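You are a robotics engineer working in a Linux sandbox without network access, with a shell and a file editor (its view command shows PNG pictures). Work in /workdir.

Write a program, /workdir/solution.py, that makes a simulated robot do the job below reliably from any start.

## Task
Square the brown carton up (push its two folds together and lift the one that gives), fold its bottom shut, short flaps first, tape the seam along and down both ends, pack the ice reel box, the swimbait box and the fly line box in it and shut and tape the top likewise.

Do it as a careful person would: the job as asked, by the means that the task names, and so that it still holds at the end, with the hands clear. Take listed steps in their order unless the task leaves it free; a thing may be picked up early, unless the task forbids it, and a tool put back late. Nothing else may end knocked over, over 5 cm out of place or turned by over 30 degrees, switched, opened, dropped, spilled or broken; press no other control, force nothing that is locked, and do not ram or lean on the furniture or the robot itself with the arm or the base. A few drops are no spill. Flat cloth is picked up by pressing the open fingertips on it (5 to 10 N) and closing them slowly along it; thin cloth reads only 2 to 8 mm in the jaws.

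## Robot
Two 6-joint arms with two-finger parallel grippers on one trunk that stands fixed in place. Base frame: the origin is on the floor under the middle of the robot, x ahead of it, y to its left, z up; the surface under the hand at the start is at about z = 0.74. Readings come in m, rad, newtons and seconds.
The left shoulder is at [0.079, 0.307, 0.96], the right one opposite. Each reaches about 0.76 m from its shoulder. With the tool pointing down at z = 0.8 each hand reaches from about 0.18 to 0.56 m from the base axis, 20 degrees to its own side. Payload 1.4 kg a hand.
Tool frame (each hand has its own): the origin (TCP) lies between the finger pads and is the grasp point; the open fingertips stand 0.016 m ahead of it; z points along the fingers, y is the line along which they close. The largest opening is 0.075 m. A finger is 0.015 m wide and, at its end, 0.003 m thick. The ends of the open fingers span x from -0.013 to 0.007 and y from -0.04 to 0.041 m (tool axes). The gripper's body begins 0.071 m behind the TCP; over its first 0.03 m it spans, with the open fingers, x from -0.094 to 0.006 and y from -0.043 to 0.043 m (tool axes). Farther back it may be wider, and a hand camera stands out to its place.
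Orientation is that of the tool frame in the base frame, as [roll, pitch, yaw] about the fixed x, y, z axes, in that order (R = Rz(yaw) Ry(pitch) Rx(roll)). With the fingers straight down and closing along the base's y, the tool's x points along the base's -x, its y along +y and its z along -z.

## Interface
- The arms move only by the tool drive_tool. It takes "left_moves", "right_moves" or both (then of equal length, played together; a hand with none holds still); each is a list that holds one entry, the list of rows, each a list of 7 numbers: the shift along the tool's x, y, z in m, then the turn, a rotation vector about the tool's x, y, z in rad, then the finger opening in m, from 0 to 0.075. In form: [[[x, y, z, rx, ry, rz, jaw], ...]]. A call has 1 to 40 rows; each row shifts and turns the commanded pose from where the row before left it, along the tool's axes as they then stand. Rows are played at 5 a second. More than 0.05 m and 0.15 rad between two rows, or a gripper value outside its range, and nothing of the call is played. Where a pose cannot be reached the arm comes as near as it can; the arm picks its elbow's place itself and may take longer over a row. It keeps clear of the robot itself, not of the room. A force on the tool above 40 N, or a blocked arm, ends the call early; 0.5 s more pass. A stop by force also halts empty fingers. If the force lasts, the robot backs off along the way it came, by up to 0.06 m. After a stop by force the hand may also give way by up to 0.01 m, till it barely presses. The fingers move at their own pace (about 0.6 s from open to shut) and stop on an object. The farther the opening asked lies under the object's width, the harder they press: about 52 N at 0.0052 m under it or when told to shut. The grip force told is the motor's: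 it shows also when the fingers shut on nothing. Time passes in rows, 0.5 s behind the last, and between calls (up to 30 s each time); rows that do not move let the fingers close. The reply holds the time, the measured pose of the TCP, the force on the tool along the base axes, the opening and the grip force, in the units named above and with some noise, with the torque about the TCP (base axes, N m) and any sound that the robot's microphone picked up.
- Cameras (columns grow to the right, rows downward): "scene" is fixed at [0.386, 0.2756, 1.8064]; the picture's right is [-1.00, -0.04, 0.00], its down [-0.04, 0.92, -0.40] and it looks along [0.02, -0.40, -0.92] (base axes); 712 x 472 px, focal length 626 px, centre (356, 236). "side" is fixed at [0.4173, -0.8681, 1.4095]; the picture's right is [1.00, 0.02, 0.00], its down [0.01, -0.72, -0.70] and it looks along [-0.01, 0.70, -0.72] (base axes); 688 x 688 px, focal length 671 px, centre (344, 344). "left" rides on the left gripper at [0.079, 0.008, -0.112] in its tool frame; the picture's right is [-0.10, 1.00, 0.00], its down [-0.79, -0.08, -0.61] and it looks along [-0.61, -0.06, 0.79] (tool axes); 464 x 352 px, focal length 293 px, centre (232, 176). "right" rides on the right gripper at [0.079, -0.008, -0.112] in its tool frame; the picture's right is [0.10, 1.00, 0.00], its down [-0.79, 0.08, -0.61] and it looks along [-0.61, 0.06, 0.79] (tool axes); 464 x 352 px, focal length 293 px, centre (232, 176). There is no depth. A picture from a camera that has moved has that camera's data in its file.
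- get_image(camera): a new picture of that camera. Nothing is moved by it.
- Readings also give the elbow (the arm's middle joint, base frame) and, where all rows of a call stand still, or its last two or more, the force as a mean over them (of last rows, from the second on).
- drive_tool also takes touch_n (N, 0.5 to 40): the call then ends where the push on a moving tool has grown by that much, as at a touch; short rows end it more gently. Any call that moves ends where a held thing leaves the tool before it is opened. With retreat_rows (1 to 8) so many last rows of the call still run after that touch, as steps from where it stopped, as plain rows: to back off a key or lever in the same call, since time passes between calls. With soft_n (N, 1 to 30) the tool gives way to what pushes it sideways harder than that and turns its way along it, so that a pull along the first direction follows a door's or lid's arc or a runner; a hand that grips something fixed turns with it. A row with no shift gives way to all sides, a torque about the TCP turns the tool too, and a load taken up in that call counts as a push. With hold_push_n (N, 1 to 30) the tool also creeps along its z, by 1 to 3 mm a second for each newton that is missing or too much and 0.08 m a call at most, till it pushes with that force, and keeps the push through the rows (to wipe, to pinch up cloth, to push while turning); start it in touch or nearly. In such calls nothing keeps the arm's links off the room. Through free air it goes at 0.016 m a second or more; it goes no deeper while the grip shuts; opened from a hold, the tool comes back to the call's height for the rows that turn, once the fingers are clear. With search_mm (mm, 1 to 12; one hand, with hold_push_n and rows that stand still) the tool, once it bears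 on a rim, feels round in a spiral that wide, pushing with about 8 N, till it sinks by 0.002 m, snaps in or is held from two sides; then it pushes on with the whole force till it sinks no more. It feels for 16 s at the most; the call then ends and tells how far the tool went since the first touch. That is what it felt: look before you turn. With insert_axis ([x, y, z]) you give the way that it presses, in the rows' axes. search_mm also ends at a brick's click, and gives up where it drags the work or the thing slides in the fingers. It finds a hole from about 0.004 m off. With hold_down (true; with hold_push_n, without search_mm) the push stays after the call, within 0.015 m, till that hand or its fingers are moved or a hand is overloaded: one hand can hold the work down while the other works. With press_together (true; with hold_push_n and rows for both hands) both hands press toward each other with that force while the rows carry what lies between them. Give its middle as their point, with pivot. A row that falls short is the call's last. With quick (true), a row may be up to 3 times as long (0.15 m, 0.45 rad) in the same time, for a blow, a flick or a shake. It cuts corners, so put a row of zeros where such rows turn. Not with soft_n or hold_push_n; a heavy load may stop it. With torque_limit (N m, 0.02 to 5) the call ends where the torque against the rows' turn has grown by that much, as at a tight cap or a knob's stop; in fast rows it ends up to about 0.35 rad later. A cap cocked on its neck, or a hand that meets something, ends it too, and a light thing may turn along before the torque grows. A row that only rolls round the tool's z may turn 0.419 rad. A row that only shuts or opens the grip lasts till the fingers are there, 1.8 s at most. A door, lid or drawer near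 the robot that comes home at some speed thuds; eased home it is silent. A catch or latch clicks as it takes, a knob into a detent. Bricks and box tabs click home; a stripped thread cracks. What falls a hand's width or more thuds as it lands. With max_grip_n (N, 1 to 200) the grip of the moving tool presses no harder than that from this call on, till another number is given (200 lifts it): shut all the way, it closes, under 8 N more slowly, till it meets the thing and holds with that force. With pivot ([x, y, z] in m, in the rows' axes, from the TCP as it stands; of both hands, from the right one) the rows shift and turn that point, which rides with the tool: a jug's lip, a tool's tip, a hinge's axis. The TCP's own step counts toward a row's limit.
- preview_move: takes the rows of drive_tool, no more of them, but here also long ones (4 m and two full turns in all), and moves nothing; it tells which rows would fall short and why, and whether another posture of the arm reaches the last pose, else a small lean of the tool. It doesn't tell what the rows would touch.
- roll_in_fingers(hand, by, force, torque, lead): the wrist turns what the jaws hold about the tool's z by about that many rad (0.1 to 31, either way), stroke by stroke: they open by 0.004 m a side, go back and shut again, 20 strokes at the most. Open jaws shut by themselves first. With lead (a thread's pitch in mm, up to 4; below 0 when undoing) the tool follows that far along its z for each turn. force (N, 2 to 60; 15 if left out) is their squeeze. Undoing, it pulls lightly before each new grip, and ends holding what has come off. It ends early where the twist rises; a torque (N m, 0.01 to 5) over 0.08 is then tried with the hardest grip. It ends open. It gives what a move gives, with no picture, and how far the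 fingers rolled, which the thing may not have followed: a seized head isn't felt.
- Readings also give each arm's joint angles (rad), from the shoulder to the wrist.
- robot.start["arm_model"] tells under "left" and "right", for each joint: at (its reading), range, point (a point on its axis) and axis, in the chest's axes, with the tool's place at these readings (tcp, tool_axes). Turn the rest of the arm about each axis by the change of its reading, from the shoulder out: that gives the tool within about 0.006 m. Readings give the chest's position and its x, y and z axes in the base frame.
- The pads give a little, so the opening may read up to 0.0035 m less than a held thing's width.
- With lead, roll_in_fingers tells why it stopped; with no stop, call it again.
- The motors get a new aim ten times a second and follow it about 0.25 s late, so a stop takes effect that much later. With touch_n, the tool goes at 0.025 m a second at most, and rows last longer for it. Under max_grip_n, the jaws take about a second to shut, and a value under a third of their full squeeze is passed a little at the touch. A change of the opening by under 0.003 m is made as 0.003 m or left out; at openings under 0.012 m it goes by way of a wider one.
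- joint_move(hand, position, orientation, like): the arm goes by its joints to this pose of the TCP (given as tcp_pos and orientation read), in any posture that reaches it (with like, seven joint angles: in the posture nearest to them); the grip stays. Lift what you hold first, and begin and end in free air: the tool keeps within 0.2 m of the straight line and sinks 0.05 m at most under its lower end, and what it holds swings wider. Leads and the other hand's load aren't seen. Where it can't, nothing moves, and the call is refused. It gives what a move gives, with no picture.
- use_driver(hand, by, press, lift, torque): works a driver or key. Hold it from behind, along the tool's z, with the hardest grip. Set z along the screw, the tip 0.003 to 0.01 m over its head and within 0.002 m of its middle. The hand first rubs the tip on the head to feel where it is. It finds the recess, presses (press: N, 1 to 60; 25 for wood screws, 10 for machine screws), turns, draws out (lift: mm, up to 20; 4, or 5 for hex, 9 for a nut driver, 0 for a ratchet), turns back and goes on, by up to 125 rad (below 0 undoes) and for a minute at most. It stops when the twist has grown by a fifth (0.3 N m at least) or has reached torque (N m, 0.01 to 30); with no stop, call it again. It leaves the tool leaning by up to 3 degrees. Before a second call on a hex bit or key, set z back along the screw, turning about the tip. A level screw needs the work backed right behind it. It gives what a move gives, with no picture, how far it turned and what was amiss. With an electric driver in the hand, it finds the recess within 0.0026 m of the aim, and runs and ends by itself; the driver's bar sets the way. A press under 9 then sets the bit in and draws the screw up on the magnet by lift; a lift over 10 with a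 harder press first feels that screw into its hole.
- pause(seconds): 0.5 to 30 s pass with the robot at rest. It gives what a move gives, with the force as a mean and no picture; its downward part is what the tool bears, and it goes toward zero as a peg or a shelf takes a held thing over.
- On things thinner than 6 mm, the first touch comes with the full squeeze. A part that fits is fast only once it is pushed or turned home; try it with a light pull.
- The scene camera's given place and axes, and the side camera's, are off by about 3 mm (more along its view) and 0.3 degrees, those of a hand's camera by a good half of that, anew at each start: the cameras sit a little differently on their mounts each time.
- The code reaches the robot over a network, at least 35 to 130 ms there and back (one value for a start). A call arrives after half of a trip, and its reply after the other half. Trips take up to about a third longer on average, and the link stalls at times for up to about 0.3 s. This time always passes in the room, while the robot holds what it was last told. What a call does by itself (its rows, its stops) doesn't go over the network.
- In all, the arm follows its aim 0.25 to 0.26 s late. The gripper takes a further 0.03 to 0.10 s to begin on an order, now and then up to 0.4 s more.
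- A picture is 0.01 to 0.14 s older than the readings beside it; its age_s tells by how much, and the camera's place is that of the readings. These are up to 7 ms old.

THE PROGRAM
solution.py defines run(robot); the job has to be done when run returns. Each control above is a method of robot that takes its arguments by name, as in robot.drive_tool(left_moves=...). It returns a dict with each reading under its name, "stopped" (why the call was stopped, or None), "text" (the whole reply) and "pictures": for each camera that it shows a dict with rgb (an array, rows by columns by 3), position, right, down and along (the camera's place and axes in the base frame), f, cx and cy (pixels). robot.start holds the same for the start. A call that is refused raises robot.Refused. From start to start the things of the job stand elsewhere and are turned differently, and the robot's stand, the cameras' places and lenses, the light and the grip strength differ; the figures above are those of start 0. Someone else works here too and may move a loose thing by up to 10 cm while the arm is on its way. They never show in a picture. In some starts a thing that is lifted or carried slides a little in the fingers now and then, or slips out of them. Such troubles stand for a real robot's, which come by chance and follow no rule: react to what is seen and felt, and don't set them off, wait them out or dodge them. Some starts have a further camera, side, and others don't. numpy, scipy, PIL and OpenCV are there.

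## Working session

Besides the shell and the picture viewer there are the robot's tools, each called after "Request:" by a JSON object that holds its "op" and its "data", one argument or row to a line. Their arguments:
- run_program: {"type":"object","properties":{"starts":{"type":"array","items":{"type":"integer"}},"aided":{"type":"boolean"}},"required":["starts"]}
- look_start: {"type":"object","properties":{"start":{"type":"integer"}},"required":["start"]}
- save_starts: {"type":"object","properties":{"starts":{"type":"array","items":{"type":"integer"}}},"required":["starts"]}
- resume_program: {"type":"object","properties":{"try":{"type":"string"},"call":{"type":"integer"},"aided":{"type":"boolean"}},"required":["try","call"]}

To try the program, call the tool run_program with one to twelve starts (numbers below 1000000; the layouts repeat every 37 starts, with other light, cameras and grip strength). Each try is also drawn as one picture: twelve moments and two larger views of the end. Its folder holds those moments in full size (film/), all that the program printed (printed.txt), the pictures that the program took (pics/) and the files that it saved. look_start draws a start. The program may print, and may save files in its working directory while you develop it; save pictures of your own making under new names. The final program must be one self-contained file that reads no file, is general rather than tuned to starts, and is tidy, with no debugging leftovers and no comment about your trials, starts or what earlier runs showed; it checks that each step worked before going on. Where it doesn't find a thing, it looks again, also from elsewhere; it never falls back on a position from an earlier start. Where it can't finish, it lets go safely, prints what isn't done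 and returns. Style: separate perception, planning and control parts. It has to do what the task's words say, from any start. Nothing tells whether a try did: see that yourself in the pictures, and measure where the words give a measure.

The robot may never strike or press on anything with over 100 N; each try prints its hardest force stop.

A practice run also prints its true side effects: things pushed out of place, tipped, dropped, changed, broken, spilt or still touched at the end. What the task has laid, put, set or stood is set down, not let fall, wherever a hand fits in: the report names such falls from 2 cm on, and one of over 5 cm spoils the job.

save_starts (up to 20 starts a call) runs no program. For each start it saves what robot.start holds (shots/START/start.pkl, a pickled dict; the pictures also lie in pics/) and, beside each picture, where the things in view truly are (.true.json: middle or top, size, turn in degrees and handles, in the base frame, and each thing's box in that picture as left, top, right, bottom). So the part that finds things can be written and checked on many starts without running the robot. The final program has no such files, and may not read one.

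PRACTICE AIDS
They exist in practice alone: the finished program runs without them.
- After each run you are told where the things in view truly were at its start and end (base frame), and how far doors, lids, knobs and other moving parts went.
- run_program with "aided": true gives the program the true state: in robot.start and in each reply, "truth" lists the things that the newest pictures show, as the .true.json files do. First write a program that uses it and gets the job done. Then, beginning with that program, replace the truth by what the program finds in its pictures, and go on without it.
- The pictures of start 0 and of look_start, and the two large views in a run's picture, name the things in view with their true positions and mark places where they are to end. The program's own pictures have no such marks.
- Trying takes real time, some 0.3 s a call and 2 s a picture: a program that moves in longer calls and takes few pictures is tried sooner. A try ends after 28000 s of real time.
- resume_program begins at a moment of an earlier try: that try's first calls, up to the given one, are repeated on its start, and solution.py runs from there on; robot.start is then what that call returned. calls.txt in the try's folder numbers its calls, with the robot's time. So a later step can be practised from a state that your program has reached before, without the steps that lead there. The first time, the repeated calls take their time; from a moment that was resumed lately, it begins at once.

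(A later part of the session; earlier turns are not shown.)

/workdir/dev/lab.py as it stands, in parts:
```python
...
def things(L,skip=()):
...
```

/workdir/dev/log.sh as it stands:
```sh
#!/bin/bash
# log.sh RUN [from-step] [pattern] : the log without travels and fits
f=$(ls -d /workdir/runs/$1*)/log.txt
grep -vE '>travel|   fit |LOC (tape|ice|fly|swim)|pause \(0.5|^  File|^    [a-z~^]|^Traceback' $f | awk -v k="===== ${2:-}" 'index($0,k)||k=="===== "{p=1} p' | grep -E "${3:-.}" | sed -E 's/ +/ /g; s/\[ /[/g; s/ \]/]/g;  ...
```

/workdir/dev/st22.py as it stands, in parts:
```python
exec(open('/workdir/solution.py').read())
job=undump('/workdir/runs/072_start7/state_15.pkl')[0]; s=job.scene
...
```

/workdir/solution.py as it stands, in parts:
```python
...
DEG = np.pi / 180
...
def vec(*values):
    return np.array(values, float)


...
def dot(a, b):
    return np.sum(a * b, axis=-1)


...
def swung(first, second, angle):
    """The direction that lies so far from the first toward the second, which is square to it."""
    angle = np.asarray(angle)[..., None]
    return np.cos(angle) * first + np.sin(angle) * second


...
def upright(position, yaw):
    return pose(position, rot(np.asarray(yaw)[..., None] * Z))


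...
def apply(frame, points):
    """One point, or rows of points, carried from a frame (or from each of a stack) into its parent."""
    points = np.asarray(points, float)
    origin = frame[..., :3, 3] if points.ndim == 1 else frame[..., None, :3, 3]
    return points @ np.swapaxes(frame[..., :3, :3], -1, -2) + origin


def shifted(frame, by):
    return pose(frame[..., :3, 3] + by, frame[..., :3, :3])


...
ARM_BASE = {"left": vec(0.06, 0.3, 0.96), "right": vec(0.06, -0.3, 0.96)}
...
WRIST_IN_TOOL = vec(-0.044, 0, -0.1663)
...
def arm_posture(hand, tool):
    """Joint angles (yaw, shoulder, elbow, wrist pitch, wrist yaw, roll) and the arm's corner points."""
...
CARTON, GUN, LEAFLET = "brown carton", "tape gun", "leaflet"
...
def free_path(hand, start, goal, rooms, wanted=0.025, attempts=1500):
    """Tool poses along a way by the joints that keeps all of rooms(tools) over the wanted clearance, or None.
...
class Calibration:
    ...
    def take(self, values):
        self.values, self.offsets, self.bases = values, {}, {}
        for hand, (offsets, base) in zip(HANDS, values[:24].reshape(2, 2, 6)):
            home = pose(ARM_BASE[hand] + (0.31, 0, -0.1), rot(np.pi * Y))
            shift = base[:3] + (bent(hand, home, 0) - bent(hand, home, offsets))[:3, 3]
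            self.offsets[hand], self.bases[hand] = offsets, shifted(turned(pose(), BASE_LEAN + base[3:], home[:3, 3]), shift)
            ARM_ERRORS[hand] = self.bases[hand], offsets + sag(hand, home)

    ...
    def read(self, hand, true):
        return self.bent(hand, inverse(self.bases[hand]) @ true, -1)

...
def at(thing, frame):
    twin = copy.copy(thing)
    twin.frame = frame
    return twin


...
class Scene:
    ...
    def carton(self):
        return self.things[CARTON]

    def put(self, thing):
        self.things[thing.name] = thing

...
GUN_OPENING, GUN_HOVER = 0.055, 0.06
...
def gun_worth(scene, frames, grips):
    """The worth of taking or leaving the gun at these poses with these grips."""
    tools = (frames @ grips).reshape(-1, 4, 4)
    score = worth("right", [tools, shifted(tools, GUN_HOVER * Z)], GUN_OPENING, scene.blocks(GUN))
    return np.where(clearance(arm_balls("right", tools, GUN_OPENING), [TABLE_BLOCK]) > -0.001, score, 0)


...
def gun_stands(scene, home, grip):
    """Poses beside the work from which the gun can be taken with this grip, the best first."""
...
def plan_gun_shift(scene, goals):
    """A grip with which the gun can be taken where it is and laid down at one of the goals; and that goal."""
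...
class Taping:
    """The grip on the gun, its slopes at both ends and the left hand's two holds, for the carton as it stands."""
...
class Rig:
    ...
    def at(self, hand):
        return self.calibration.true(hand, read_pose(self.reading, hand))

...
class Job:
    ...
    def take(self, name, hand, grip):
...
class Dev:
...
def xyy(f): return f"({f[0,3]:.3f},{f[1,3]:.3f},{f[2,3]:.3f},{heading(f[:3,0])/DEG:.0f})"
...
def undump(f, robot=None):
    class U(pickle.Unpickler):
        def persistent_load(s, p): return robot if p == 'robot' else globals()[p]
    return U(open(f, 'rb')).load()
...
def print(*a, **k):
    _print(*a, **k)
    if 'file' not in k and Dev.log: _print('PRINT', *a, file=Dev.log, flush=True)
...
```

```bash
cd /workdir; cat > /tmp/t1.py <<'E'
exec(open('solution.py').read())
Dev.log=open('/dev/null','w')
job=undump('runs/080_start4/state_14.pkl')[0]; job.rig.calibration.take(job.rig.calibration.values)
sc=job.scene; rig=job.rig
print(sc.carton.lower/DEG, sc.carton.upper/DEG, xyy(sc.things[GUN].frame), xyy(job.gun_home))
sc.put(at(sc.things[GUN], upright(vec(.436,-.641,.769),51*DEG)))
t=Taping(sc)
print(gun_worth(sc, sc.things[GUN].frame, t.grip))
grip,goal=plan_gun_shift(sc, gun_stands(sc, job.gun_home, t.grip))
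print(xyy(goal), grip)
tool=shifted(sc.things[GUN].frame@grip, GUN_HOVER*Z)
rooms=rig.rooms('right',GUN_OPENING)
print(list(sc.things), rooms(tool), rooms(rig.rests['right']))
print(arm_posture('right',tool)[0], dot(apply(tool, WRIST_IN_TOOL)-ARM_BASE['right'], swung(X,Y,arm_posture('right',tool)[0][0])))
p=free_path('right', rig.rests['right'], tool, rooms); print(p is None)
E
python3 /tmp/t1.py; grep -n "right arm finds" -B8 runs/080_start4/log.txt | sed -n 1,30p | cut -c1-200
```

```text
[90.    89.97  84.037 88.114] [90.001 89.969 44.816 46.774] (0.419,-0.587,0.769,17) (0.419,-0.592,0.769,11)
[-0.398]
(0.420,-0.595,0.769,35) [[ 0.985  0.    -0.174 -0.045]
 [ 0.    -1.     0.    -0.017]
 [-0.174  0.    -0.985 -0.008]
 [ 0.     0.     0.     1.   ]]
['brown carton', 'leaflet', 'tape gun'] [0.196 0.278 0.026 0.065 0.217 0.041 0.26 ] [0.186 0.416 0.378 0.171 0.207 0.041 0.247]
[-0.847  1.365  0.182  1.507 -0.172  1.402] 0.5311186396917515
True
625-[673 1179s] inspect_flaps:2426>travel | l[ 0.365 -0.079  0.978] e[-1.  0. -2.] 0.7d F[-1.  1. -0.] g0 
626-[674 1179s]    MOVED fly line box [0.409, -0.223, 0.763] 139.0 -> [0.41, -0.232, 0.763] 145.0 3
627-[676 1179s]    fit brown carton 382 543 0.70
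628-[676 1179s]    fit brown carton 382 543 0.70
629-[676 1179s] LOC brown carton (0.424,-0.196,0.800,-35) ['ri', 'le', 'sc', 'si'] err[ 1.  -0.4  8.3] +10.8d lean0.6 up[90. 90. 48. 44.]  w89 b 90 90? 90? 90? t 87 87 44 44 @0.380,-0.259,0.792 y145 t
630-[676 1179s] FLAPS (0.424,-0.196,0.800,-35) err[ 1.  -0.3  8.3] +10.8d lean0.6 up[90. 90. 48. 44.]  w89 b 90 90? 90? 90? t 87 87 44 44 @0.380,-0.259,0.792 y145 t90
631-[676 1179s]    find tape gun 104 104 1.00 2
632-[676 1179s] FOUND tape gun (0.436,-0.641,0.769,51) err[3.8 2.2 0. ] +0.2d tilt0 
633:PRINT trying again: the right arm finds no free way
--
642-[687 1207s] inspect_flaps:2426>travel | l[ 0.368 -0.079  0.974] e[ 2.  1. -6.] 0.8d F[-1.  1. -0.] g0 
643-[688 1208s] inspect_flaps:2426>travel | l[ 0.366 -0.08   0.977] e[ 0. -0. -2.] 0.4d F[ 1. -0. -0.] g0 
644-[691 1208s]    fit brown carton 387 551 0.70
645-[691 1208s]    fit brown carton 387 551 0.70
646-[691 1208s] LOC brown carton (0.424,-0.197,0.800,-35) ['ri', 'le', 'sc', 'si'] err[ 0.5 -1.2  8.3] +10.7d lean0.7 up[90. 90. 48. 44.]  w89 b 90 90? 90? 90? t 87 87 44 44 @0.380,-0.259,0.792 y145 t
647-[691 1208s] FLAPS (0.423,-0.197,0.800,-35) err[ 0.5 -1.2  8.3] +10.7d lean0.7 up[90. 90. 48. 44.]  w89 b 90 90? 90? 90? t 87 87 44 44 @0.380,-0.259,0.792 y145 t90
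648-[691 1208s]    fit tape gun 105 105 1.00
649-[691 1208s] LOC tape gun (0.436,-0.640,0.769,51) ['sc', 'si'] err[4.2 2.7 0. ] +0.2d tilt0 
650:PRINT trying again: the right arm finds no free way
--
658-[700 1231s] inspect_flaps:2426>travel | r[ 0.369 -0.326  0.963] e[-1. -0. -1.] 0.4d F[-0.  0.  0.] g0 
659-[702 1234s] inspect_flaps:2426>travel | l[ 0.364 -0.076  0.98 ] e[-2.  3. -0.] 1.0d F[-2.  2. -0.] g0 
660-[705 1234s]    fit brown carton 384 547 0.70
661-[705 1234s]    fit brown carton 384 547 0.70
662-[705 1234s] LOC brown carton (0.424,-0.196,0.800,-35) ['ri', 'le', 'sc', 'si'] err[ 1.  -0.4  8.3] +10.8d lean0.6 up[90. 90. 48. 44.]  w89 b 90 90? 90? 90? t 87 87 44 44 @0.380,-0.259,0.792 y145 t
663-[705 1234s] FLAPS (0.424,-0.196,0.800,-35) err[ 1.1 -0.4  8.3] +10.8d lean0.5 up[90. 90. 48. 44.]  w89 b 90 90? 90? 90? t 87 87 44 44 @0.380,-0.259,0.792 y145 t90
664-[705 1234s]    fit tape gun 105 105 1.00
665-[705 1234s] LOC tape gun (0.436,-0.641,0.769,51) ['sc', 'si'] err[4.1 2.5 0. ] +0.2d tilt0 
666:PRINT trying again: the right arm finds no free way
--
```

```bash
cd /workdir; for s in 1 2 3 4 13 19; do echo "== $s"; grep -n -B2 -A1 "left the tool" runs/080_start$s/log.txt | grep -v PRINT | cut -c1-230; done; cat dev/ed.py
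```

```text
== 1
184-[216 382s] LOC brown carton (0.425,-0.188,0.867,-43) ['sc', 'si', 'ri'] err[-2.3 -0.1  1. ] -0.3d lean-2.3 up[88. 62.  1.  1.]  w87 b 89 64 -1 0 t 0 -0 1 0 @0.482,-0.134,0.866 y137 t90
185-[217 386s] clasp:2668 | r[ 0.328 -0.146  0.895] e[-1.  1.  3.] 0.4d F[ 0. -1.  4.] g60 f1:rbf-1 w87 b 89 129 -1 0 t 0 -0 1 0 @0.482,-0.134,0.866 y137 t90
186:[218 389s]    ! ['stopped in row 2 (right hand): the held thing left the tool; the commanded pose is now the measured one']
187-[218 389s] fingers right 25.6mm 3.3N
--
445-[513 878s]    MOVED swimbait box [0.429, -0.186, 0.802] 44.0 -> [0.426, -0.181, 0.802] 44.0 0
446-[513 878s]    MOVED fly line box [0.397, -0.22, 0.765] 134.0 -> [0.394, -0.215, 0.765] 134.0 0
447:[513 878s]    ! ['stopped in row 3 (right hand): the held thing left the tool; the commanded pose is now the measured one']
448-[513 878s] fingers right 24.6mm 3.1N
--
479-[548 939s] LOC brown carton (0.419,-0.182,0.792,-46) ['sc', 'si', 'ri'] err[-3.3 -0.4  0.4] +0.1d lean2.4 up[92. 67.  1.  1.]  w87 b 90 90 90 90? t 89 67 0 0 @0.369,-0.237,0.792 y134 t90
480-[549 943s] clasp:2668 | r[ 0.329 -0.137  0.82 ] e[ 1. -0.  2.] 0.4d F[1. 0. 3.] g60 f1:rtf-2 w87 b 90 90 90 90? t 89 129 0 0 @0.369,-0.237,0.792 y134 t90
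481:[550 946s]    ! ['stopped in row 2 (right hand): the held thing left the tool; the commanded pose is now the measured one']
482-[550 946s] fingers right 26.0mm 3.6N
== 2
75-[66 120s] fingers left 44.2mm 10.1N
76-[67 120s] take:2577 | l[0.228 0.089 0.787] e[ 2. -2. -1.] 0.9d F[ 0. -1. -1.] g44 held[1. 3. 2.] w2 b 0 -0 0 0 t 0 -0? 0 0 @0.327,-0.194,0.742 y-59 t0
77:[68 124s]    ! ['stopped in row 6 (left hand): the held thing left the tool; the commanded pose is now the measured one']
79-[69 126s] set_down:2589>travel | l[0.226 0.088 0.789] e[ 0. -3.  1.] 0.8d F[-0.  0.  1.] g1 f0:swi+0 
== 3
112-[129 234s] LOC brown carton (0.440,-0.191,0.867,-47) ['sc', 'si', 'ri'] err[-2.8  0.8  1. ] +0.1d lean-1.4 up[58. -0.  1. -0.]  w89 b 59 0 0 0 t 1 -0 1? 0 @0.500,-0.141,0.866 y133 t90
113-[130 237s] clasp:2668 | r[ 0.477 -0.284  0.894] e[-2.  1.  2.] 0.4d F[1. 1. 4.] g60 f1:lbf-0 w89 b 127 0 0 0 t 1 -0? 1 0 @0.500,-0.141,0.866 y133 t90
114:[131 240s]    ! ['stopped in row 1 (right hand): the held thing left the tool; the commanded pose is now the measured one']
115-[131 240s] fingers right 24.8mm 4.2N
--
447-[484 810s] take:2571 | l[0.436 0.38  0.769] e[1. 1. 2.] 0.5d F[-1. -0.  1.] g75 w87 b 90 90 90 90 t 1 -1 1 1 @0.328,0.002,0.792 y127 t90
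448-[485 813s] fingers left 51.0mm 12.8N
449:[486 814s]    ! ['stopped in row 2 (left hand): the held thing left the tool; the commanded pose is now the measured one']
451-[487 816s] set_down:2589>travel | l[0.434 0.379 0.791] e[-1. -0. -1.] 0.3d F[-1. -0. -0.] g26 held[ 5. -0. 24.] 
== 4
166-[191 318s] LOC brown carton (0.426,-0.184,0.867,-43) ['sc', 'si', 'ri'] err[-0.7  0.9  1. ] +0.1d lean-2.8 up[60. -1.  1. -0.]  w87 b 58 -1 0 0 t -0 0 1 -0 @0.481,-0.131,0.866 y137 t90
167-[192 322s] clasp:2668 | r[ 0.47  -0.274  0.895] e[-1. -0.  3.] 0.2d F[-1.  0.  4.] g60 f1:lbf-1 w87 b 127 -1 0 0 t -0 0 1 -0 @0.481,-0.131,0.866 y137 t90
168:[193 325s]    ! ['stopped in row 1 (right hand): the held thing left the tool; the commanded pose is now the measured one']
169-[193 325s] fingers right 26.0mm 3.1N
--
201-[230 388s] LOC brown carton (0.423,-0.193,0.867,-38) ['sc', 'si', 'ri'] err[-1.  -0.2  1. ] +0.5d lean-2.7 up[90. 62.  1. -1.]  w87 b 89 67 0 0 t -0 0 1 0 @0.473,-0.134,0.866 y142 t90
202-[231 391s] clasp:2668 | r[ 0.322 -0.162  0.897] e[-1. -1.  5.] 0.4d F[ 1. -1.  4.] g60 f1:rbf-1 w87 b 89 126 0 0 t -0 0 1 0 @0.473,-0.134,0.866 y142 t90
203:[232 394s]    ! ['stopped in row 2 (right hand): the held thing left the tool; the commanded pose is now the measured one']
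204-[232 394s] fingers right 25.7mm 2.6N
--
539-[597 1028s] LOC brown carton (0.419,-0.195,0.800,-45) ['sc', 'si', 'ri'] err[-4.2 -7.2  8.3] +0.3d lean3.0 up[82. 63.  3. -0.]  w87 b 90 90? 90? 90? t 84 63 0 0 @0.372,-0.245,0.792 y135 t90
540-[598 1031s] clasp:2668 | r[ 0.33  -0.152  0.83 ] e[1. 1. 5.] 0.4d F[-1.  0.  2.] g60 f1:rtf-1 w87 b 90 90? 90? 90? t 84 118 0 0 @0.372,-0.245,0.792 y135 t90
541:[599 1035s]    ! ['stopped in row 4 (right hand): the held thing left the tool; the commanded pose is now the measured one']
542-[599 1035s] fingers right 25.1mm 3.5N
--
614-[661 1158s] fingers right 21.8mm 59.7N
615-[662 1160s] take_gun:2794 | r[ 0.382 -0.615  0.793] e[-7.  0. -8.] 2.6d F[-0.  0. -5.] g22 held[-9.  2.  2.] w89 b 90 90? 90? 90? t 87 87 44 44 @0.380,-0.259,0.792 y145 t90
616:[663 1162s]    ! ['stopped in row 5 (right hand): the held thing left the tool; the commanded pose is now the measured one']
618-[664 1166s] clear_hands:2535>travel | l[0.269 0.439 0.96 ] e[ 3. -2. -0.] 0.4d F[ 0.  0. -1.] g0 
== 13
160-[167 319s] LOC brown carton (0.380,-0.179,0.867,-52) ['sc', 'si', 'ri'] err[-1.8  0.5  1. ] +0.3d lean-2.0 up[56.  1.  0. -1.]  w88 b 57 -0 0 -0 t 1 -0 2 0 @0.443,-0.134,0.866 y128 t90
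161-[168 323s] clasp:2668 | r[ 0.413 -0.276  0.896] e[ 1. -0.  4.] 0.5d F[1. 1. 4.] g60 f1:lbf+0 w88 b 128 -0 0 -0 t 1 -0 2 0 @0.443,-0.134,0.866 y128 t90
162:[169 326s]    ! ['stopped in row 2 (right hand): the held thing left the tool; the commanded pose is now the measured one']
163-[169 326s] fingers right 26.1mm 3.7N
--
193-[204 385s] LOC brown carton (0.376,-0.185,0.867,-48) ['sc', 'si', 'ri'] err[-2.2  1.2  1. ] +0.4d lean-2.9 up[82. 68.  0. -1.]  w87 b 88 66 0 -0 t 1 -0 1 0 @0.438,-0.138,0.866 y131 t90
194-[205 388s] clasp:2668 | r[ 0.282 -0.135  0.894] e[-2. -0.  2.] 0.5d F[1. 0. 3.] g60 f1:rbf-3 w87 b 87 128 0 -0 t 1 -0 1 0 @0.438,-0.138,0.866 y131 t90
195:[206 392s]    ! ['stopped in row 2 (right hand): the held thing left the tool; the commanded pose is now the measured one']
196-[206 392s] fingers right 25.9mm 3.4N
--
499-[554 979s] fingers left 50.9mm 12.7N
500-[555 980s] take:2577 | l[0.428 0.231 0.788] e[-2. -2. -5.] 0.5d F[ 0.  0. -2.] g51 held[-2. -0. -1.] w87 b 90? 90 90 90 t 1 2 1 0 @0.283,0.015,0.792 y135 t90
501:[556 984s]    ! ['stopped in row 7 (left hand): the held thing left the tool; the commanded pose is now the measured one']
503-[557 986s] set_down:2589>travel | l[0.429 0.235 0.794] e[-1.  1.  1.] 0.6d F[-2.  0. -0.] g0 
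== 19
144-[151 284s] LOC brown carton (0.434,-0.200,0.867,-38) ['sc', 'si', 'ri'] err[-0.1 -1.   1. ] -0.1d lean-2.3 up[96. 63.  0. -1.]  w87 b 87 67 -1 0 t -0 -0 1 0 @0.484,-0.141,0.866 y142 t90
145-[152 288s] clasp:2668 | r[ 0.337 -0.169  0.895] e[ 2. -1.  2.] 0.4d F[ 0. -1.  3.] g60 f1:rbf-2 w87 b 87 125 -1 0 t -0 -0 1 0 @0.484,-0.141,0.866 y142 t90
146:[153 291s]    ! ['stopped in row 2 (right hand): the held thing left the tool; the commanded pose is now the measured one']
147-[153 291s] fingers right 25.6mm 3.3N
--
472-[518 894s] LOC brown carton (0.428,-0.189,0.792,-45) ['sc', 'si', 'ri'] err[-0.1 -0.4  0.3] +0.1d lean2.6 up[56.  1.  0. -0.]  w87 b 90? 90 90 90? t 56 1 -0 1 @0.376,-0.245,0.792 y135 t90
473-[519 897s] clasp:2668 | r[ 0.471 -0.284  0.822] e[-2. -1.  4.] 0.5d F[ 0. -0.  4.] g60 f1:ltf-3 w87 b 90? 90 90 90? t 123 1 -0 1 @0.376,-0.245,0.792 y135 t90
474:[520 901s]    ! ['stopped in row 2 (right hand): the held thing left the tool; the commanded pose is now the measured one']
475-[520 901s] fingers right 25.2mm 4.2N
import os;os.chdir('/workdir')
import glob
def F(f): return glob.glob('src/'+f+'*')[0] if f[0].isdigit() else f
def sub(f,old,new):
    f=F(f);s=open(f).read();assert s.count(old)==1,(f,old,s.count(old));open(f,'w').write(s.replace(old,new))
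def cut(f,a,b,new):
    f=F(f);s=open(f).read();assert s.count(a)==1,(f,a,s.count(a));i=s.index(a);j=s.index(b,i+1) if b else len(s);open(f,'w').write(s[:i]+new+s[j:])
```

```bash
cd /workdir; cat src/43_* src/44_*
```

```text
# ----------------------------------------------------------------------------------------------
# Planning: sliding the flat carton and squaring it up. A place is the middle of the wall that it lies on
# ----------------------------------------------------------------------------------------------

FOLD, SHORT_WALL = INSIDE[0] / 2, INSIDE[1]
FLAT_MIDDLE, FLAT_SIZE = pose((SHORT_WALL / 2, 0, 0.006)), (0.372, 0.255, 0.012)
PAD_EDGE = vec(-0.003, -OPEN / 2, 0.016)
TABLE_FRICTION = 0.38
NOTCH, OVERBENT = 0.008, 139 * DEG


def flat_room(scene, places):
    """How far a flat carton at these places is from other things, and its walls from the table's edge."""
    rim = Block(FLAT_MIDDLE, FLAT_SIZE).rim(0, 0.03)
    points = apply(places, rim[rim[:, 2] > 0.006])
    room = clearance(with_radii(points, np.zeros(points.shape[-2])), scene.blocks(CARTON))
    walls = apply(places, np.column_stack(grid((-FOLD, FOLD + SHORT_WALL), (-0.02, 0.02), [0])))
    return room, scene.inland(walls).min(axis=-1)


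def lowest_tip(axes):
    return TIP - np.clip(5 * axes[..., 2, :], -1, 1) * (0.008, 0.002, 0)


def pressed_along(hand, axes, spots, push):
    """A stroke in which the fingertips come down on something, slide it through these spots and let go."""
    pulls = TABLE_FRICTION * push * unit(np.gradient(spots, axis=0) + 1e-9) - push * Z
    spots = np.vstack([spots[0] + 0.03 * Z, spots[0], spots[0], spots, spots[-1], spots[-1], spots[-1] + 0.03 * Z])
    forces = np.vstack([np.zeros((2, 3)), -push * Z, pulls, -push * Z, np.zeros((2, 3))])
    return Stroke(hand, placed(lowest_tip(axes), axes, spots), forces)


def plan_slide(scene, goal):
    """Strokes in which both hands press on top of the carton and slide it toward a pose; and how far it gets."""
    carton, axes, plans = scene.carton, attitudes(range(0, 46, 15), 30), []
    axes, hull, flat = axes[np.abs(axes[:, 2, 0]) < 0.45], carton.hull(), carton.is_flat()
    height = 0.009 if flat else hull.corners()[:, 2].max() - TABLE
    for share, order in itertools.product((1, 0.6, 0.35), (HANDS, HANDS[::-1])):
        way = between(carton.frame, goal, np.linspace(0, share, 9))
        pick, inset = grid(np.arange(len(axes)), vec(0, 0.2))
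        trailing = -0.15 * height * unit(way[-1, :3, 3] - way[0, :3, 3] + 1e-9) @ way[0, :3, :3] * (0, 1, 1)
        spots, tools, scores = {}, {}, {}
        for hand, end in zip(order, (-1, 1)):
            spots[hand] = apply(way, end * (0.8 - inset[:, None]) * hull.half[0] * X + trailing)
            spots[hand][..., 2] = TABLE + height
            tools[hand] = placed(TIP, axes[pick], spots[hand][::4])
            scores[hand] = worth(hand, np.concatenate([tools[hand], shifted(tools[hand][::2], 0.03 * Z)]), 0,
                                 scene.blocks(CARTON)) - inset / 5
            palms = arm_balls(hand, shifted(tools[hand][0], -height * Z), 0)[:, PALM.start:]
            scores[hand] = np.minimum(scores[hand], PER_METRE * clearance(palms, [TABLE_BLOCK]) - 0.08)
        try:
            chosen, score = best_pair(tools, scores, dict.fromkeys(HANDS, 0), "slide the carton")
        except Mishap:
            continue
        strokes = [pressed_along(hand, axes[pick[chosen[hand]]], spots[hand][:, chosen[hand]], 9 if flat else 5)
                   for hand in HANDS]
        plans.append((min(score, 0.2) + 0.15 * share, strokes, way[-1]))
        if score > 0.15:
            break
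    if not plans:
        raise NoWay("the arms find no way to slide the carton")
    return max(plans, key=lambda plan: plan[0])[1:]


class Squaring:
    """The left hand props one fold; a pad of the open right hand pushes the other fold and swings it up and over."""

    def __init__(self, place, opened):
        self.place, self.opened = place, opened
        self.levels = dict.fromkeys(HANDS, 0.0)

    def prop(self, back, height):
        axes = tool_axes(swung(-Z, X, 35 * DEG), -Y)
        return self.place @ placed(TIP, axes, vec(-FOLD - back, 0, self.levels["left"] + height))

    def pad(self, angle, out, up, tilt=20):
        """The pad's edge at an offset from the fold, as that stands with the walls opened by this angle."""
        spot = FOLD * X + SHORT_WALL * swung(X, Z, angle) + vec(out, 0, self.levels["right"] + up)
        return self.place @ placed(PAD_EDGE, tool_axes(swung(-Z, -X, tilt * DEG), -Y), spot)

    def beside(self, height):
        """Both hands a little outside the folds of the flat carton."""
        return {"left": self.prop(0.02, height), "right": self.pad(0, 0.018, height)}

    def lift(self):
        """Both hands' strokes, from beside the folds till the walls stand upright."""
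        angles = vec(0, 0, 0, 6, 10, 15, 22, 30, 40, 50, 60, 70, 80, 90) * DEG
        angles = np.maximum(angles, self.opened)
        squeeze = np.interp(angles / DEG, (6, 10, 15, 22, 30, 50), (26, 14, 6, 4, 2, 0))
        squeeze *= np.append((0, 0.15), np.ones(len(angles) - 2))
        pads = np.array([self.pad(angle, -0.006, NOTCH - SHORT_WALL * np.sin(FLAT)) for angle in angles])
        props = [self.prop(0.02, 0.001), self.prop(0.004, 0.001)] + [self.prop(0.004, 0)] * (len(pads) + 1)
        pads = np.concatenate([[self.pad(angles[0], 0.018, NOTCH - SHORT_WALL * np.sin(FLAT))] * 3, pads])
        squeeze = np.append(np.zeros(3), squeeze)[:, None]
        down = 8 * (np.arange(len(pads)) > 1)[:, None] * Z
        toward = unit(apply(self.place, -FOLD * X) - apply(pads, PAD_EDGE))
        return [Stroke("left", props, 0.85 * squeeze * self.place[:3, 0] - down),
                Stroke("right", pads, squeeze * toward, PAD_EDGE)]

    def steady(self):
        """The right hand takes the upper corner between its fingers."""
        return self.pad(88 * DEG, -0.002, BOARD - 0.024)

    def overbend(self):
        """The creases spring back, so the corner is taken far beyond upright."""
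        return [self.pad(angle, -0.002, BOARD - 0.012, 8) for angle in np.linspace(93 * DEG, OVERBENT, 8)]

    def release(self):
        back = [self.pad(angle * DEG, -0.002, BOARD - 0.009, 8) for angle in (135, 120, 105, 95, 85, 75)]
        return back + [self.pad(75 * DEG, 0.01, 0.04, 8)]

    def worth(self, blocks):
        """The worth of squaring at each of a stack of places."""
        left = [self.prop(0.02, 0.004), self.prop(0.06, 0.12)]
        right = [self.pad(0, 0.018, 0.004), self.pad(SHUT, 0, 0), self.pad(OVERBENT, 0, 0, 8)]
        return worth("right", right, OPEN, blocks, score=worth("left", left, 0, blocks))


# ----------------------------------------------------------------------------------------------
# Planning: folding flaps. The carton is light and slides, so flaps are pressed from above or pinched
# ----------------------------------------------------------------------------------------------

TIP_HEEL, TIP_TOE, SLANT = vec(-0.013, 0, 0.016), vec(0.007, 0, 0.016), vec(-0.034, 0, -0.015)
PINCH_OPENING, STRADDLE = 0.03, 0.06
CREASE_MOMENT, SQUEEZE = 1.9, 5
BENDS, SPRINGS_TO, FOLDED, TUCK = vec(100, 100, 83, 83) * DEG, 0.58, 48 * DEG, 52 * DEG


def both_fingers(opening):
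    finger = FINGER_BALLS + (0, opening / 2, 0, 0)
    return np.vstack([finger, finger * (1, -1, 1, 1)])


def pinches(carton, flaps=range(4)):
    """Tool poses in the carton's frame that pinch an upper flap, poses clear of it to come from, and their worth."""
    turn, camera, along, depth, rising = grid(np.arange(-70, 71, 10) * DEG, vec(-1, 1), np.linspace(-1, 1, 7),
                                              vec(0, 0.012), vec(0, 1))
    axes = tool_axes(swung(-X, Y, turn), camera[:, None] * swung(Y, X, turn))
    fingers = both_fingers(PINCH_OPENING)
    alone, grips, hovers, scores = at(carton, pose()), [], [], []
    for index in flaps:
        board = carton.solids[3 * index + 1]
        spots = depth[:, None] * X + along[:, None] * (board.half[1] - 0.022) * Y
        back = unit(1.5 * rising[:, None] * X - axes[:, :, 2])
        ways = board.frame @ placed(TIP, axes, spots + np.arange(0, 0.101, 0.01)[:, None, None] * back)
        clear = clearance(moved_balls(ways, fingers), [alone.hull()]) > 0.012
        room = np.minimum(clearance(moved_balls(ways[:6], fingers), alone.without_flap(index)).min(axis=0),
                          clearance(moved_balls(ways[0], PALM_BALLS), alone.blocks()))
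        grips.append(ways[0])
        hovers.append(ways[clear.argmax(axis=0), np.arange(len(axes))])
        scores.append(clear[-1] * np.minimum(PER_METRE * room + 0.05, AMPLE) - 0.03 * np.abs(along) - 2 * depth)
    grips, hovers, scores = map(np.concatenate, (grips, hovers, scores))
    return grips[scores > 0.1], hovers[scores > 0.1], scores[scores > 0.1]


def pinch_worths(scene, hand, grips, hovers, score):
    """The worth of coming to each of these grips."""
    halfway = shifted(grips, (hovers - grips)[:, :3, 3] / 2)
    return worth(hand, [grips, halfway, hovers], PINCH_OPENING, scene.blocks(CARTON) + [TABLE_BLOCK], score=score)


def flatness(angle):
    """From 0 for an upright flap to 1 for one that is flat enough to be pressed from above."""
    return np.clip(angle / (50 * DEG), 0, 1)


def on_flap(side, angle, axes, along, hooked):
    """The pose that sets the shut fingertips on a flap's face or, hooked, their slanted back on its free edge."""
    out, face = swung(Z, -side, angle), swung(side, Z, angle)
    nearer = -np.sign(axes[..., 1] @ (face + Z))[..., None] * Y
    point = np.where(hooked[..., None], SLANT + 0.010 * nearer + 0.4 * flatness(angle) * (TIP_HEEL - SLANT), TIP)
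    spot = crease(side) + np.where(hooked, FLAP, FLAP - 0.024)[..., None] * out + along[..., None] * cross(Z, side)
    sunk = np.max([dot(point - corner - 0.003 * nearer, face @ axes) for corner in (TIP_HEEL, TIP_TOE)], axis=0)
    return placed(point, axes, spot + (BOARD / 2 + np.maximum(sunk, 0))[..., None] * face)


class Clasp:
    """A hand's way to a hold on the carton, its opening on that way, and to what it then shuts, how hard."""

    def __init__(self, hand, tools, astride=False):
        self.hand, self.tools = hand, np.asarray(tools)
        self.opening, self.shut, self.force = (STRADDLE, 0.026, 15) if astride else (PINCH_OPENING, 0, 200)


def plan_straddle(scene, index):
    """A way down astride an end wall, with one finger outside it and the other on its folded flap."""
    carton, side = scene.carton, SIDES[index]
    seat, across = carton.seat(index), cross(Z, side)
    tilt, camera, along = grid(np.arange(-45, 46, 3) * DEG, vec(-1, 1), np.arange(-0.03, 0.031, 0.01))
    axes = tool_axes(swung(-Z, across, tilt), camera[:, None] * across)
    spots = crease(side) - 0.015 * side + along[:, None] * across
    over, high, low = (seat @ placed(TIP, axes, spots + height * Z) for height in (0.095, 0.05, -0.037))
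    beside = [block for k in LONGS for block in carton.blocks()[3 * k:3 * k + 2]] + scene.blocks(CARTON)
    ways, scores = [], []
    for hand in HANDS:
        outward = cross(unit((seat[:3, 3] - ARM_BASE[hand]) * (1, 1, 0)), Z)
        ways.append(np.array([placed(TIP, rot(18 * DEG * outward) @ over[:, :3, :3], apply(over, TIP)), high, low]))
        scores.append(worth(hand, ways[-1], STRADDLE, beside) - np.abs(along))
    hand, k = best(np.array(scores), "crease a short flap")
    return Clasp(HANDS[hand], ways[hand][:, k], astride=True)


def plan_tuck(scene):
    """Clasps on the first short flap and on a long one, and both hands' ways from there.

    A leaning carton folds flat under a push from its ends. So the hands set the walls square and bend the short
    flap in between the long ones, where it keeps the walls so. The last poses are clear of the carton.
    """
    carton = scene.carton
    square = carton.changed(lean=-0.15 * carton.lean)
    bends = np.maximum(vec(0, 0.25, 0.5, 0.75, 1, 0.8, SPRINGS_TO) * TUCK, carton.upper[0])
    stages = [carton, carton.changed(lean=0.4 * carton.lean)] + [square.folded([0], bend) for bend in bends]

    def candidates(hand, index):
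        grips, hovers, fits = pinches(carton, [index])
        rides = [stage.blocks()[3 * index + 1].frame @ inverse(carton.solids[3 * index + 1].frame) for stage in stages]
        score = pinch_worths(scene, hand, rides[0] @ grips, rides[0] @ hovers, fits)
        for ride, stage in zip(rides[2::2], stages[2::2]):
            score = worth(hand, [ride @ grips], 0.012, scene.blocks(CARTON) + stage.without_flap(index), slack=0.002, score=score)
        tools = np.array([rides[0] @ hovers] + [ride @ grips for ride in rides] + [rides[-1] @ hovers])
        return tools, worth(hand, tools[-1:], PINCH_OPENING, scene.blocks(CARTON) + stages[-1].blocks(), slack=0.004, score=score)

    def tuck(choice):
        hand, long_flap = choice
        tools, scores = {}, {}
        for each, index in ((hand, 0), (OTHER[hand], long_flap)):
            tools[each], scores[each] = candidates(each, index)
        picks, score = best_pair({each: ways[::2] for each, ways in tools.items()}, scores,
                                 dict.fromkeys(HANDS, PINCH_OPENING), "set the walls square")
        ways = {each: tools[each][:, picks[each]] for each in tools}
        return score, [Clasp(each, way[:2]) for each, way in ways.items()], {each: way[2:] for each, way in ways.items()}

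    return best_plan(tuck, itertools.product(HANDS, LONGS), lambda plan: plan[0])[1:]


def backings(scene, index, hand):
    """Candidate ways that set the shut fingertips on the middle of a wall, just under its flap; and their worth."""
    carton, side, axes = scene.carton, SIDES[index], attitudes(range(20, 91, 10), 20)
    axes = axes[-axes[:, :, 2] @ side > 0.35]
    tools = shifted(on_flap(side, 0, axes, np.zeros(len(axes)), np.zeros(len(axes), bool)), -0.068 * Z)
    ways = carton.seat(index) @ np.array([shifted(tools, 0.03 * side), tools])
    body = clearance(arm_balls(hand, ways[1], 0)[:, FINGERS.stop:], [carton.hull()])
    return ways, worth(hand, ways, 0, scene.blocks(CARTON) + [TABLE_BLOCK], score=PER_METRE * body)


def folding_forces(outward, length, angles, tools, hooked):
    """The forces that bend a crease of this length, square to the finger's slant or to the flap, whichever touch."""
    slant = tools[:, :3, :3] @ (SLANT - TIP_HEEL)
    slope = np.arctan2(slant[:, 2], -slant @ outward) if hooked else SHUT
    on_edge = np.clip((SHUT - angles - slope) / (15 * DEG) + 0.5, 0, 1) * hooked
    lean = np.minimum(slope, SHUT - angles)
    lever = (FLAP - 0.024 * (1 - on_edge)) * np.sin(lean + angles)
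    return -(CREASE_MOMENT * length * (1 + 0.25 * angles) / lever)[:, None] * swung(Z, outward, lean)


class Fold:
    """One hand pushes a flap over while the other backs the wall opposite. Both come from and leave to free poses."""

    def __init__(self, strokes, comes, leaves):
        self.strokes, self.comes, self.leaves = strokes, comes, leaves


def fold_with(scene, index, hand):
    carton, side, holder = scene.carton, SIDES[index], OTHER[hand]
    seat, axes = carton.seat(index), attitudes(range(10, 81, 10), 20)
    back = axes @ (SLANT - TIP_HEEL)
    hooks, pushes = (back[:, 2] > 0.014) & (-back @ side > 0.02), (-axes[:, :, 2] @ side > 0.3) & (index in SHORTS)
    pick, along, rise = grid(np.flatnonzero(hooks | pushes), vec(-0.14, 0, 0.14) * span(side), vec(0, 30) * DEG)

    def way(angles, k=slice(None)):
        turns = [rot(rise[k][..., None] * np.clip(angle / DEG - 40, 0, 50) / 50 * cross(side, Z)) for angle in angles]
        return seat @ np.array([on_flap(side, angle, turn @ axes[pick[k]], along[k], ~pushes[pick[k]])
                                for angle, turn in zip(angles, turns)])

    def clear_of(angle, k=slice(None)):
        outward = 0.03 * seat[:3, :3] @ side + 0.06 * np.sin(angle) * Z
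        return shifted(way([angle], k)[0], np.where(pushes[pick[k], None], outward, 0.04 * Z))

    first, last = carton.upper[index], BENDS[index]
    angles = np.linspace(first, last, 5)
    folding = np.concatenate([[clear_of(first), clear_of(SPRINGS_TO * last)], way(angles)])
    others = [block for block in carton.without_flap(index) if block.frame[2, 3] > seat[2, 3] - 0.01]
    score = worth(hand, folding, 0, scene.blocks(CARTON) + others, slack=0.002)
    for tool, angle in zip(folding[2:], angles):
        body = arm_balls(hand, tool[score > 0], 0)[:, PALM.start:]
        score[score > 0] = np.minimum(score[score > 0], PER_METRE * clearance(body, moved(seat, [flap(side, angle)])))
    backing, hold = backings(scene, index ^ 1, holder)
    picks, score = best_pair({hand: folding, holder: backing[[0, 0] + [1] * len(angles)]},
                             {hand: score - np.abs(along) / 2 - rise / 50, holder: hold},
                             dict.fromkeys(HANDS, 0), "fold a flap", count=70)
    angles = np.append(first, np.linspace(first, last, 13))
    tools = way(angles, picks[hand])
    forces = folding_forces(seat[:3, :3] @ side, span(side), angles, tools, not pushes[pick[picks[hand]]])
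    forces[0] = 0
    (comes, leaves), (hover, back) = folding[:2, picks[hand]], backing[:, picks[holder]]
    return Fold([Stroke(hand, tools, forces, worth=score),
                 Stroke(holder, [back] * len(angles), -forces * (1, 1, 0))],
                {hand: comes, holder: hover}, {hand: leaves, holder: hover})


def plan_fold(scene, index):
    return best_plan(functools.partial(fold_with, scene, index), HANDS, lambda fold: fold.strokes[0].worth)
```

```bash
cd /workdir; W=260 dev/log.sh 080_start19 3 | head -32; for s in 1 2 3 4 13; do echo == $s; W=260 dev/log.sh 080_start$s 3 'square:' | head -7 | tail -5; done
```

```text
[47 106s] ===== 3 squaring the carton up real=134
[53 109s] LOC C (.384,-.129,.746,-106) [sc, si, le, ri] err[-2 -0.8 -0.2] +0.1d lean-88.0 up[0 0 0 0] w2 b 0 0 0 0 t 0 0 0 0 @.407,-.056,.742 y-106 t0
[54 112s] square:2645 | l[.442 .078 0.75] e[1 1 2] 0.3d F[-2 2 4] g0 f0:table-5 | r[.334 -.295 .765] e[1 0 3] 0.3d F[0 0 8] g75 f0:table-4 w2 b 0 0 0 0 t 0 0 0 0 @.407,-.056,.742 y-106 t0
[56 122s] square:2648 | l[.438 .068 .748] e[-1 -3 12] 2.7d F[2 4 12] g0 f2:lw-1 f0:table-7 | r[.381 -.132 .918] e[0 -4 0] 1.5d F[-2 -2 2] g75 f1:rw-4 f1:bw-1 w88 b 0 0 0 0 t 0 0 0 0 @.409,-.049,.743 y-106 t1
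[57 123s] square:2649 | r[.385 -.117 .916] e[5 19 23] 6.8d F[1 0 25] g74 f1:rw-2 w97 b 0 0 0 0 t 0 0 0 0 @.409,-.049,.743 y-106 t1
[58 126s] square:2650 | l[.461 .144 .868] e[0 -1 -2] 0.4d F[0 0 -1] g0 w97 b 0 0 0 0 t 0 0 0 0 @.409,-.049,.742 y-106 t0
[59 131s] ! [stopped in row 24 (right hand): the force on the tool passed its limit at 40 N (the readings are from after the stop); the commanded pose is now the measured one]
PRINT trying again: stopped in row 24 (right hand): the force on the tool passed its limit at 40 N (the readings are from after the stop); the commanded pose is now the measured one
[63 138s] LOC C (.422,-.079,.818,-100) [sc, si] err[0.2 0.2 -0.2] +6.4d lean-2.9 up[0 0 0 0] w135? b 0 -0? 0? 0? t -0? -0? 0? 0? @.422,-.075,.742 y-100 t0
[69 144s] LOC C (.420,-.077,.818,-100) [ri, sc, si] err[-1.2 1.2 -0.2] -0.1d lean-2.7 up[0 0 0 0] w87 b 0 0 0 0 t -0? 0 0 0 @.422,-.075,.742 y-100 t0
[70 146s] ===== 4 standing the carton bottom up real=187
[74 154s] LOC C (.422,-.079,.818,-100) [sc, si, ri] err[0.3 -0.5 -0.2] -0.1d lean-3.0 up[0 0 0 0] w87 b 0 0 0 0 t 0 0 0 0 @.422,-.075,.742 y-100 t0
[75 158s] clasp:2668 | r[.352 .045 .831] e[3 -1 -1] 0.6d F[0 -1 2] g30 w87 b 0 0 0 0 t 0 0 0 0 @.422,-.075,.742 y-100 t0
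[76 159s] fingers right 2.4mm 50.7N
[78 169s] pinch_carry:2681 | r[.495 -0.28 .995] e[2 -2 -4] 1.2d F[2 0 -1] g2 f6:lbf-4 w89 b -5 0 0 0 t 0 -0? 0 0 @.491,-.142,.894 y133 t89
[79 170s] pinch_carry:2682 | r[.496 -0.28 0.96] e[3 -1 0] 1.3d F[0 0 0] g2 f14:bbf+3 f5:lbf-4 w88 b 0 0 0 0 t 0 -0? 0 0 @.488,-.139,.869 y134 t90
[80 172s] fingers right 29.6mm 0.0N
[81 174s] pinch_carry:2685 | r[0.44 -0.33 1.022] e[3 1 -2] 0.6d F[-2 1 0] g30 w87 b 0 0 0 0 t 0 -0? 0 0 @.490,-.141,.866 y134 t90
[88 177s] LOC C (.433,-.193,.867,135) [ri, sc, si] err[0.5 -0.9 1] -0.1d lean-2.6 up[0 0 0 2] w87 b 0 0 0 0 t 0 0 0 0 @.490,-.141,.866 y134 t90
[89 179s] ===== 5 folding the bottoms short flaps real=228
[96 188s] LOC C (.433,-.193,.867,-46) [sc, si, ri, le] err[-0.3 -0.6 1] -0.3d lean-2.4 up[0 0 0 1] w87 b 0 0 0 0 t 0 0 0 0 @.490,-.141,.866 y134 t90
[97 195s] fold:2764 | r[.466 -.247 .922] e[14 -6 14] 4.3d F[2 -4 6] g0 f1:lbf-5 | l[0.34 -.098 .905] e[0 -1 3] 0.3d F[0 2 0] g0 f0:rw+2 w87 b 94 0 -2 0 t 0 0 1 0 @.487,-.141,.866 y137 t90
[98 200s] pause (4,) w87 b 95 0 -2 0 t 0 0 1 0 @.487,-.141,.866 y137 t90
[99 203s] fold:2767 | r[.477 -.253 .999] e[3 -1 1] 0.5d F[0 0 0] g0 | l[0.32 -.079 .905] e[0 -2 2] 0.5d F[0 -1 1] g0 w87 b 54 0 -2 0 t 0 0 1 0 @.489,-.138,.866 y137 t90
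[108 208s] LOC C (.434,-.192,.867,-43) [ri, le, sc, si] err[-0.7 -0.3 1] -0.1d lean-2.8 up[54 -1 0 0] w87 b 54 0 -2 0 t 0 0 1 0 @.489,-.138,.866 y137 t90
[108 208s] FLAPS (.434,-.192,.867,-43) err[-0.7 -0.3 1] -0.1d lean-2.8 up[54 -1 0 0] w87 b 54 0 -2 0 t 0 0 1 0 @.489,-.138,.866 y137 t90
[112 212s] LOC C (.433,-.193,.867,-43) [sc, si, ri] err[-1.1 -1.3 1] -0.1d lean-2.7 up[53 0 2 0] w87 b 54 0 -2 0 t 0 0 1 0 @.489,-.138,.866 y137 t90
[113 216s] clasp:2668 | r[.479 -.285 .896] e[0 -1 4] 0.4d F[0 0 4] g60 f1:lbf-3 w87 b 125 0 -2 0 t 0 0 1 0 @.489,-.138,.866 y137 t90
[114 220s] fingers right 26.8mm 3.8N
[115 230s] pause (9,) w87 b 144 0 -2 0 t 0 0 1 0 @.487,-.136,.867 y138 t90
[116 231s] fingers right 59.6mm 0.0N
[117 233s] crease:2778 | r[.476 -.286 1.022] e[1 -2 0] 0.7d F[2 1 1] g60 w87 b 99 0 -1 0 t 0 0 1 0 @.489,-.142,.866 y139 t90
== 1
/workdir/runs/080_start19/log.txt:[54 112s] square:2645 | l[.442 .078 0.75] e[1 1 2] 0.3d F[-2 2 4] g0 f0:table-5 | r[.334 -.295 .765] e[1 0 3] 0.3d F[0 0 8] g75 f0:table-4 w2 b 0 0 0 0 t 0 0 0 0 @.407,-.056,.742 y-106 t0
/workdir/runs/080_start19/log.txt:[56 122s] square:2648 | l[.438 .068 .748] e[-1 -3 12] 2.7d F[2 4 12] g0 f2:lw-1 f0:table-7 | r[.381 -.132 .918] e[0 -4 0] 1.5d F[-2 -2 2] g75 f1:rw-4 f1:bw-1 w88 b 0 0 0 0 t 0 0 0 0 @.409,-.049,.743 y-106 t1
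/workdir/runs/080_start19/log.txt:[57 123s] square:2649 | r[.385 -.117 .916] e[5 19 23] 6.8d F[1 0 25] g74 f1:rw-2 w97 b 0 0 0 0 t 0 0 0 0 @.409,-.049,.743 y-106 t1
/workdir/runs/080_start19/log.txt:[58 126s] square:2650 | l[.461 .144 .868] e[0 -1 -2] 0.4d F[0 0 -1] g0 w97 b 0 0 0 0 t 0 0 0 0 @.409,-.049,.742 y-106 t0
== 2
== 3
[71 134s] square:2648 | l[.454 .058 .749] e[-2 -7 13] 3.0d F[0 3 10] g0 f4:lw0 f1:table-6 | r[.393 -.136 .919] e[-3 -3 0] 1.2d F[0 -2 8] g75 f0:bw-1 f0:rw-3 w89 b 0 0 0 0 t 0 0 0 0 @.425,-.059,.743 y-107 t1
[72 135s] square:2649 | r[.399 -.119 .917] e[5 23 23] 8.2d F[1 2 25] g74 f1:rw-2 w101 b 0 0 0 0 t 3 0 0 0 @.425,-.059,.743 y-107 t1
[73 138s] square:2650 | l[.477 .135 .871] e[-1 -4 0] 0.4d F[-2 0 0] g0 w101 b 0 0 0 0 t 1 0 0 0 @.425,-.059,.742 y-107 t0
[74 143s] square:2651 | r[.418 -.038 .864] e[-11 -15 15] 3.6d F[2 -5 28] g75 f0:bw-4 f1:rw-1 w135 b 0 0 0 0 t 1 0 0 0 @.420,-.074,.742 y-107 t0
[76 157s] square:2653 | r[.381 -.179 .941] e[-1 2 -2] 0.6d F[0 0 -1] g75 w86 b 0 0 0 0 t 1 0 0 0 @.417,-.084,.742 y-107 t0
== 4
[103 177s] square:2648 | l[.422 .056 .748] e[-4 -5 12] 3.7d F[2 4 12] g0 f4:lw-1 f0:table-7 | r[.358 -.139 .919] e[-2 -4 -1] 1.5d F[-1 -2 4] g75 f0:bw-2 f1:rw-2 w88 b 0 0 0 0 t 0 0 0 0 @.390,-.059,.743 y-109 t1
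[104 179s] square:2649 | r[.364 -.121 .918] e[6 22 23] 7.4d F[0 2 24] g74 f0:rw-3 w99 b 0 0 0 0 t 0 0 0 0 @.390,-.059,.743 y-109 t1
[105 181s] square:2650 | l[.447 .132 .865] e[-2 -2 -5] 1.0d F[0 0 -1] g0 w99 b 0 0 0 0 t 0 0 0 0 @.390,-.059,.742 y-109 t0
[106 186s] square:2651 | r[.386 -.039 .864] e[-11 -12 13] 3.3d F[1 -5 30] g75 f0:bw-4 f1:rw-2 w135 b 0 0 0 0 t 0 0 0 0 @.384,-.074,.742 y-109 t0
[108 200s] square:2653 | r[.345 -.183 .943] e[0 -1 -2] 0.1d F[0 0 0] g75 w79 b 0 0 0 0 t 0 0 0 0 @.383,-.078,.742 y-109 t0
== 13
[93 192s] square:2648 | l[.406 .075 .749] e[-5 -7 11] 3.2d F[2 2 10] g0 f2:lw-1 f0:table-6 | r[0.34 -.119 .919] e[-4 -6 1] 0.6d F[0 -3 8] g75 f1:bw-4 f0:rw-2 w88 b 0 0 0 0 t 0 0 0 0 @.373,-.042,.743 y-109 t1
[94 194s] square:2649 | r[.348 -0.1 .916] e[8 22 22] 7.8d F[1 0 25] g74 f1:bw+3 f1:rw-4 w100 b 0 0 0 0 t 3 0 0 0 @.373,-.042,.743 y-109 t1
[95 196s] square:2650 | l[.433 .153 0.87] e[-2 -2 1] 0.6d F[-2 0 0] g0 w101 b 0 0 0 0 t 1 0 0 0 @.373,-.042,.742 y-109 t0
[96 202s] square:2651 | r[.372 -.015 .864] e[-8 -10 16] 2.0d F[2 -4 29] g75 f1:bw-4 f1:rw0 w135 b 0 0 0 0 t 1 0 0 0 @.370,-.051,.742 y-109 t0
[98 216s] square:2653 | r[0.33 -.159 .942] e[2 1 -1] 0.6d F[0 0 0] g75 w83 b 0 0 0 0 t 1 0 0 0 @.365,-.064,.742 y-109 t0grep: /workdir/runs/080_start1: Is a directory
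grep: /workdir/runs/080_start13: Is a directory
```

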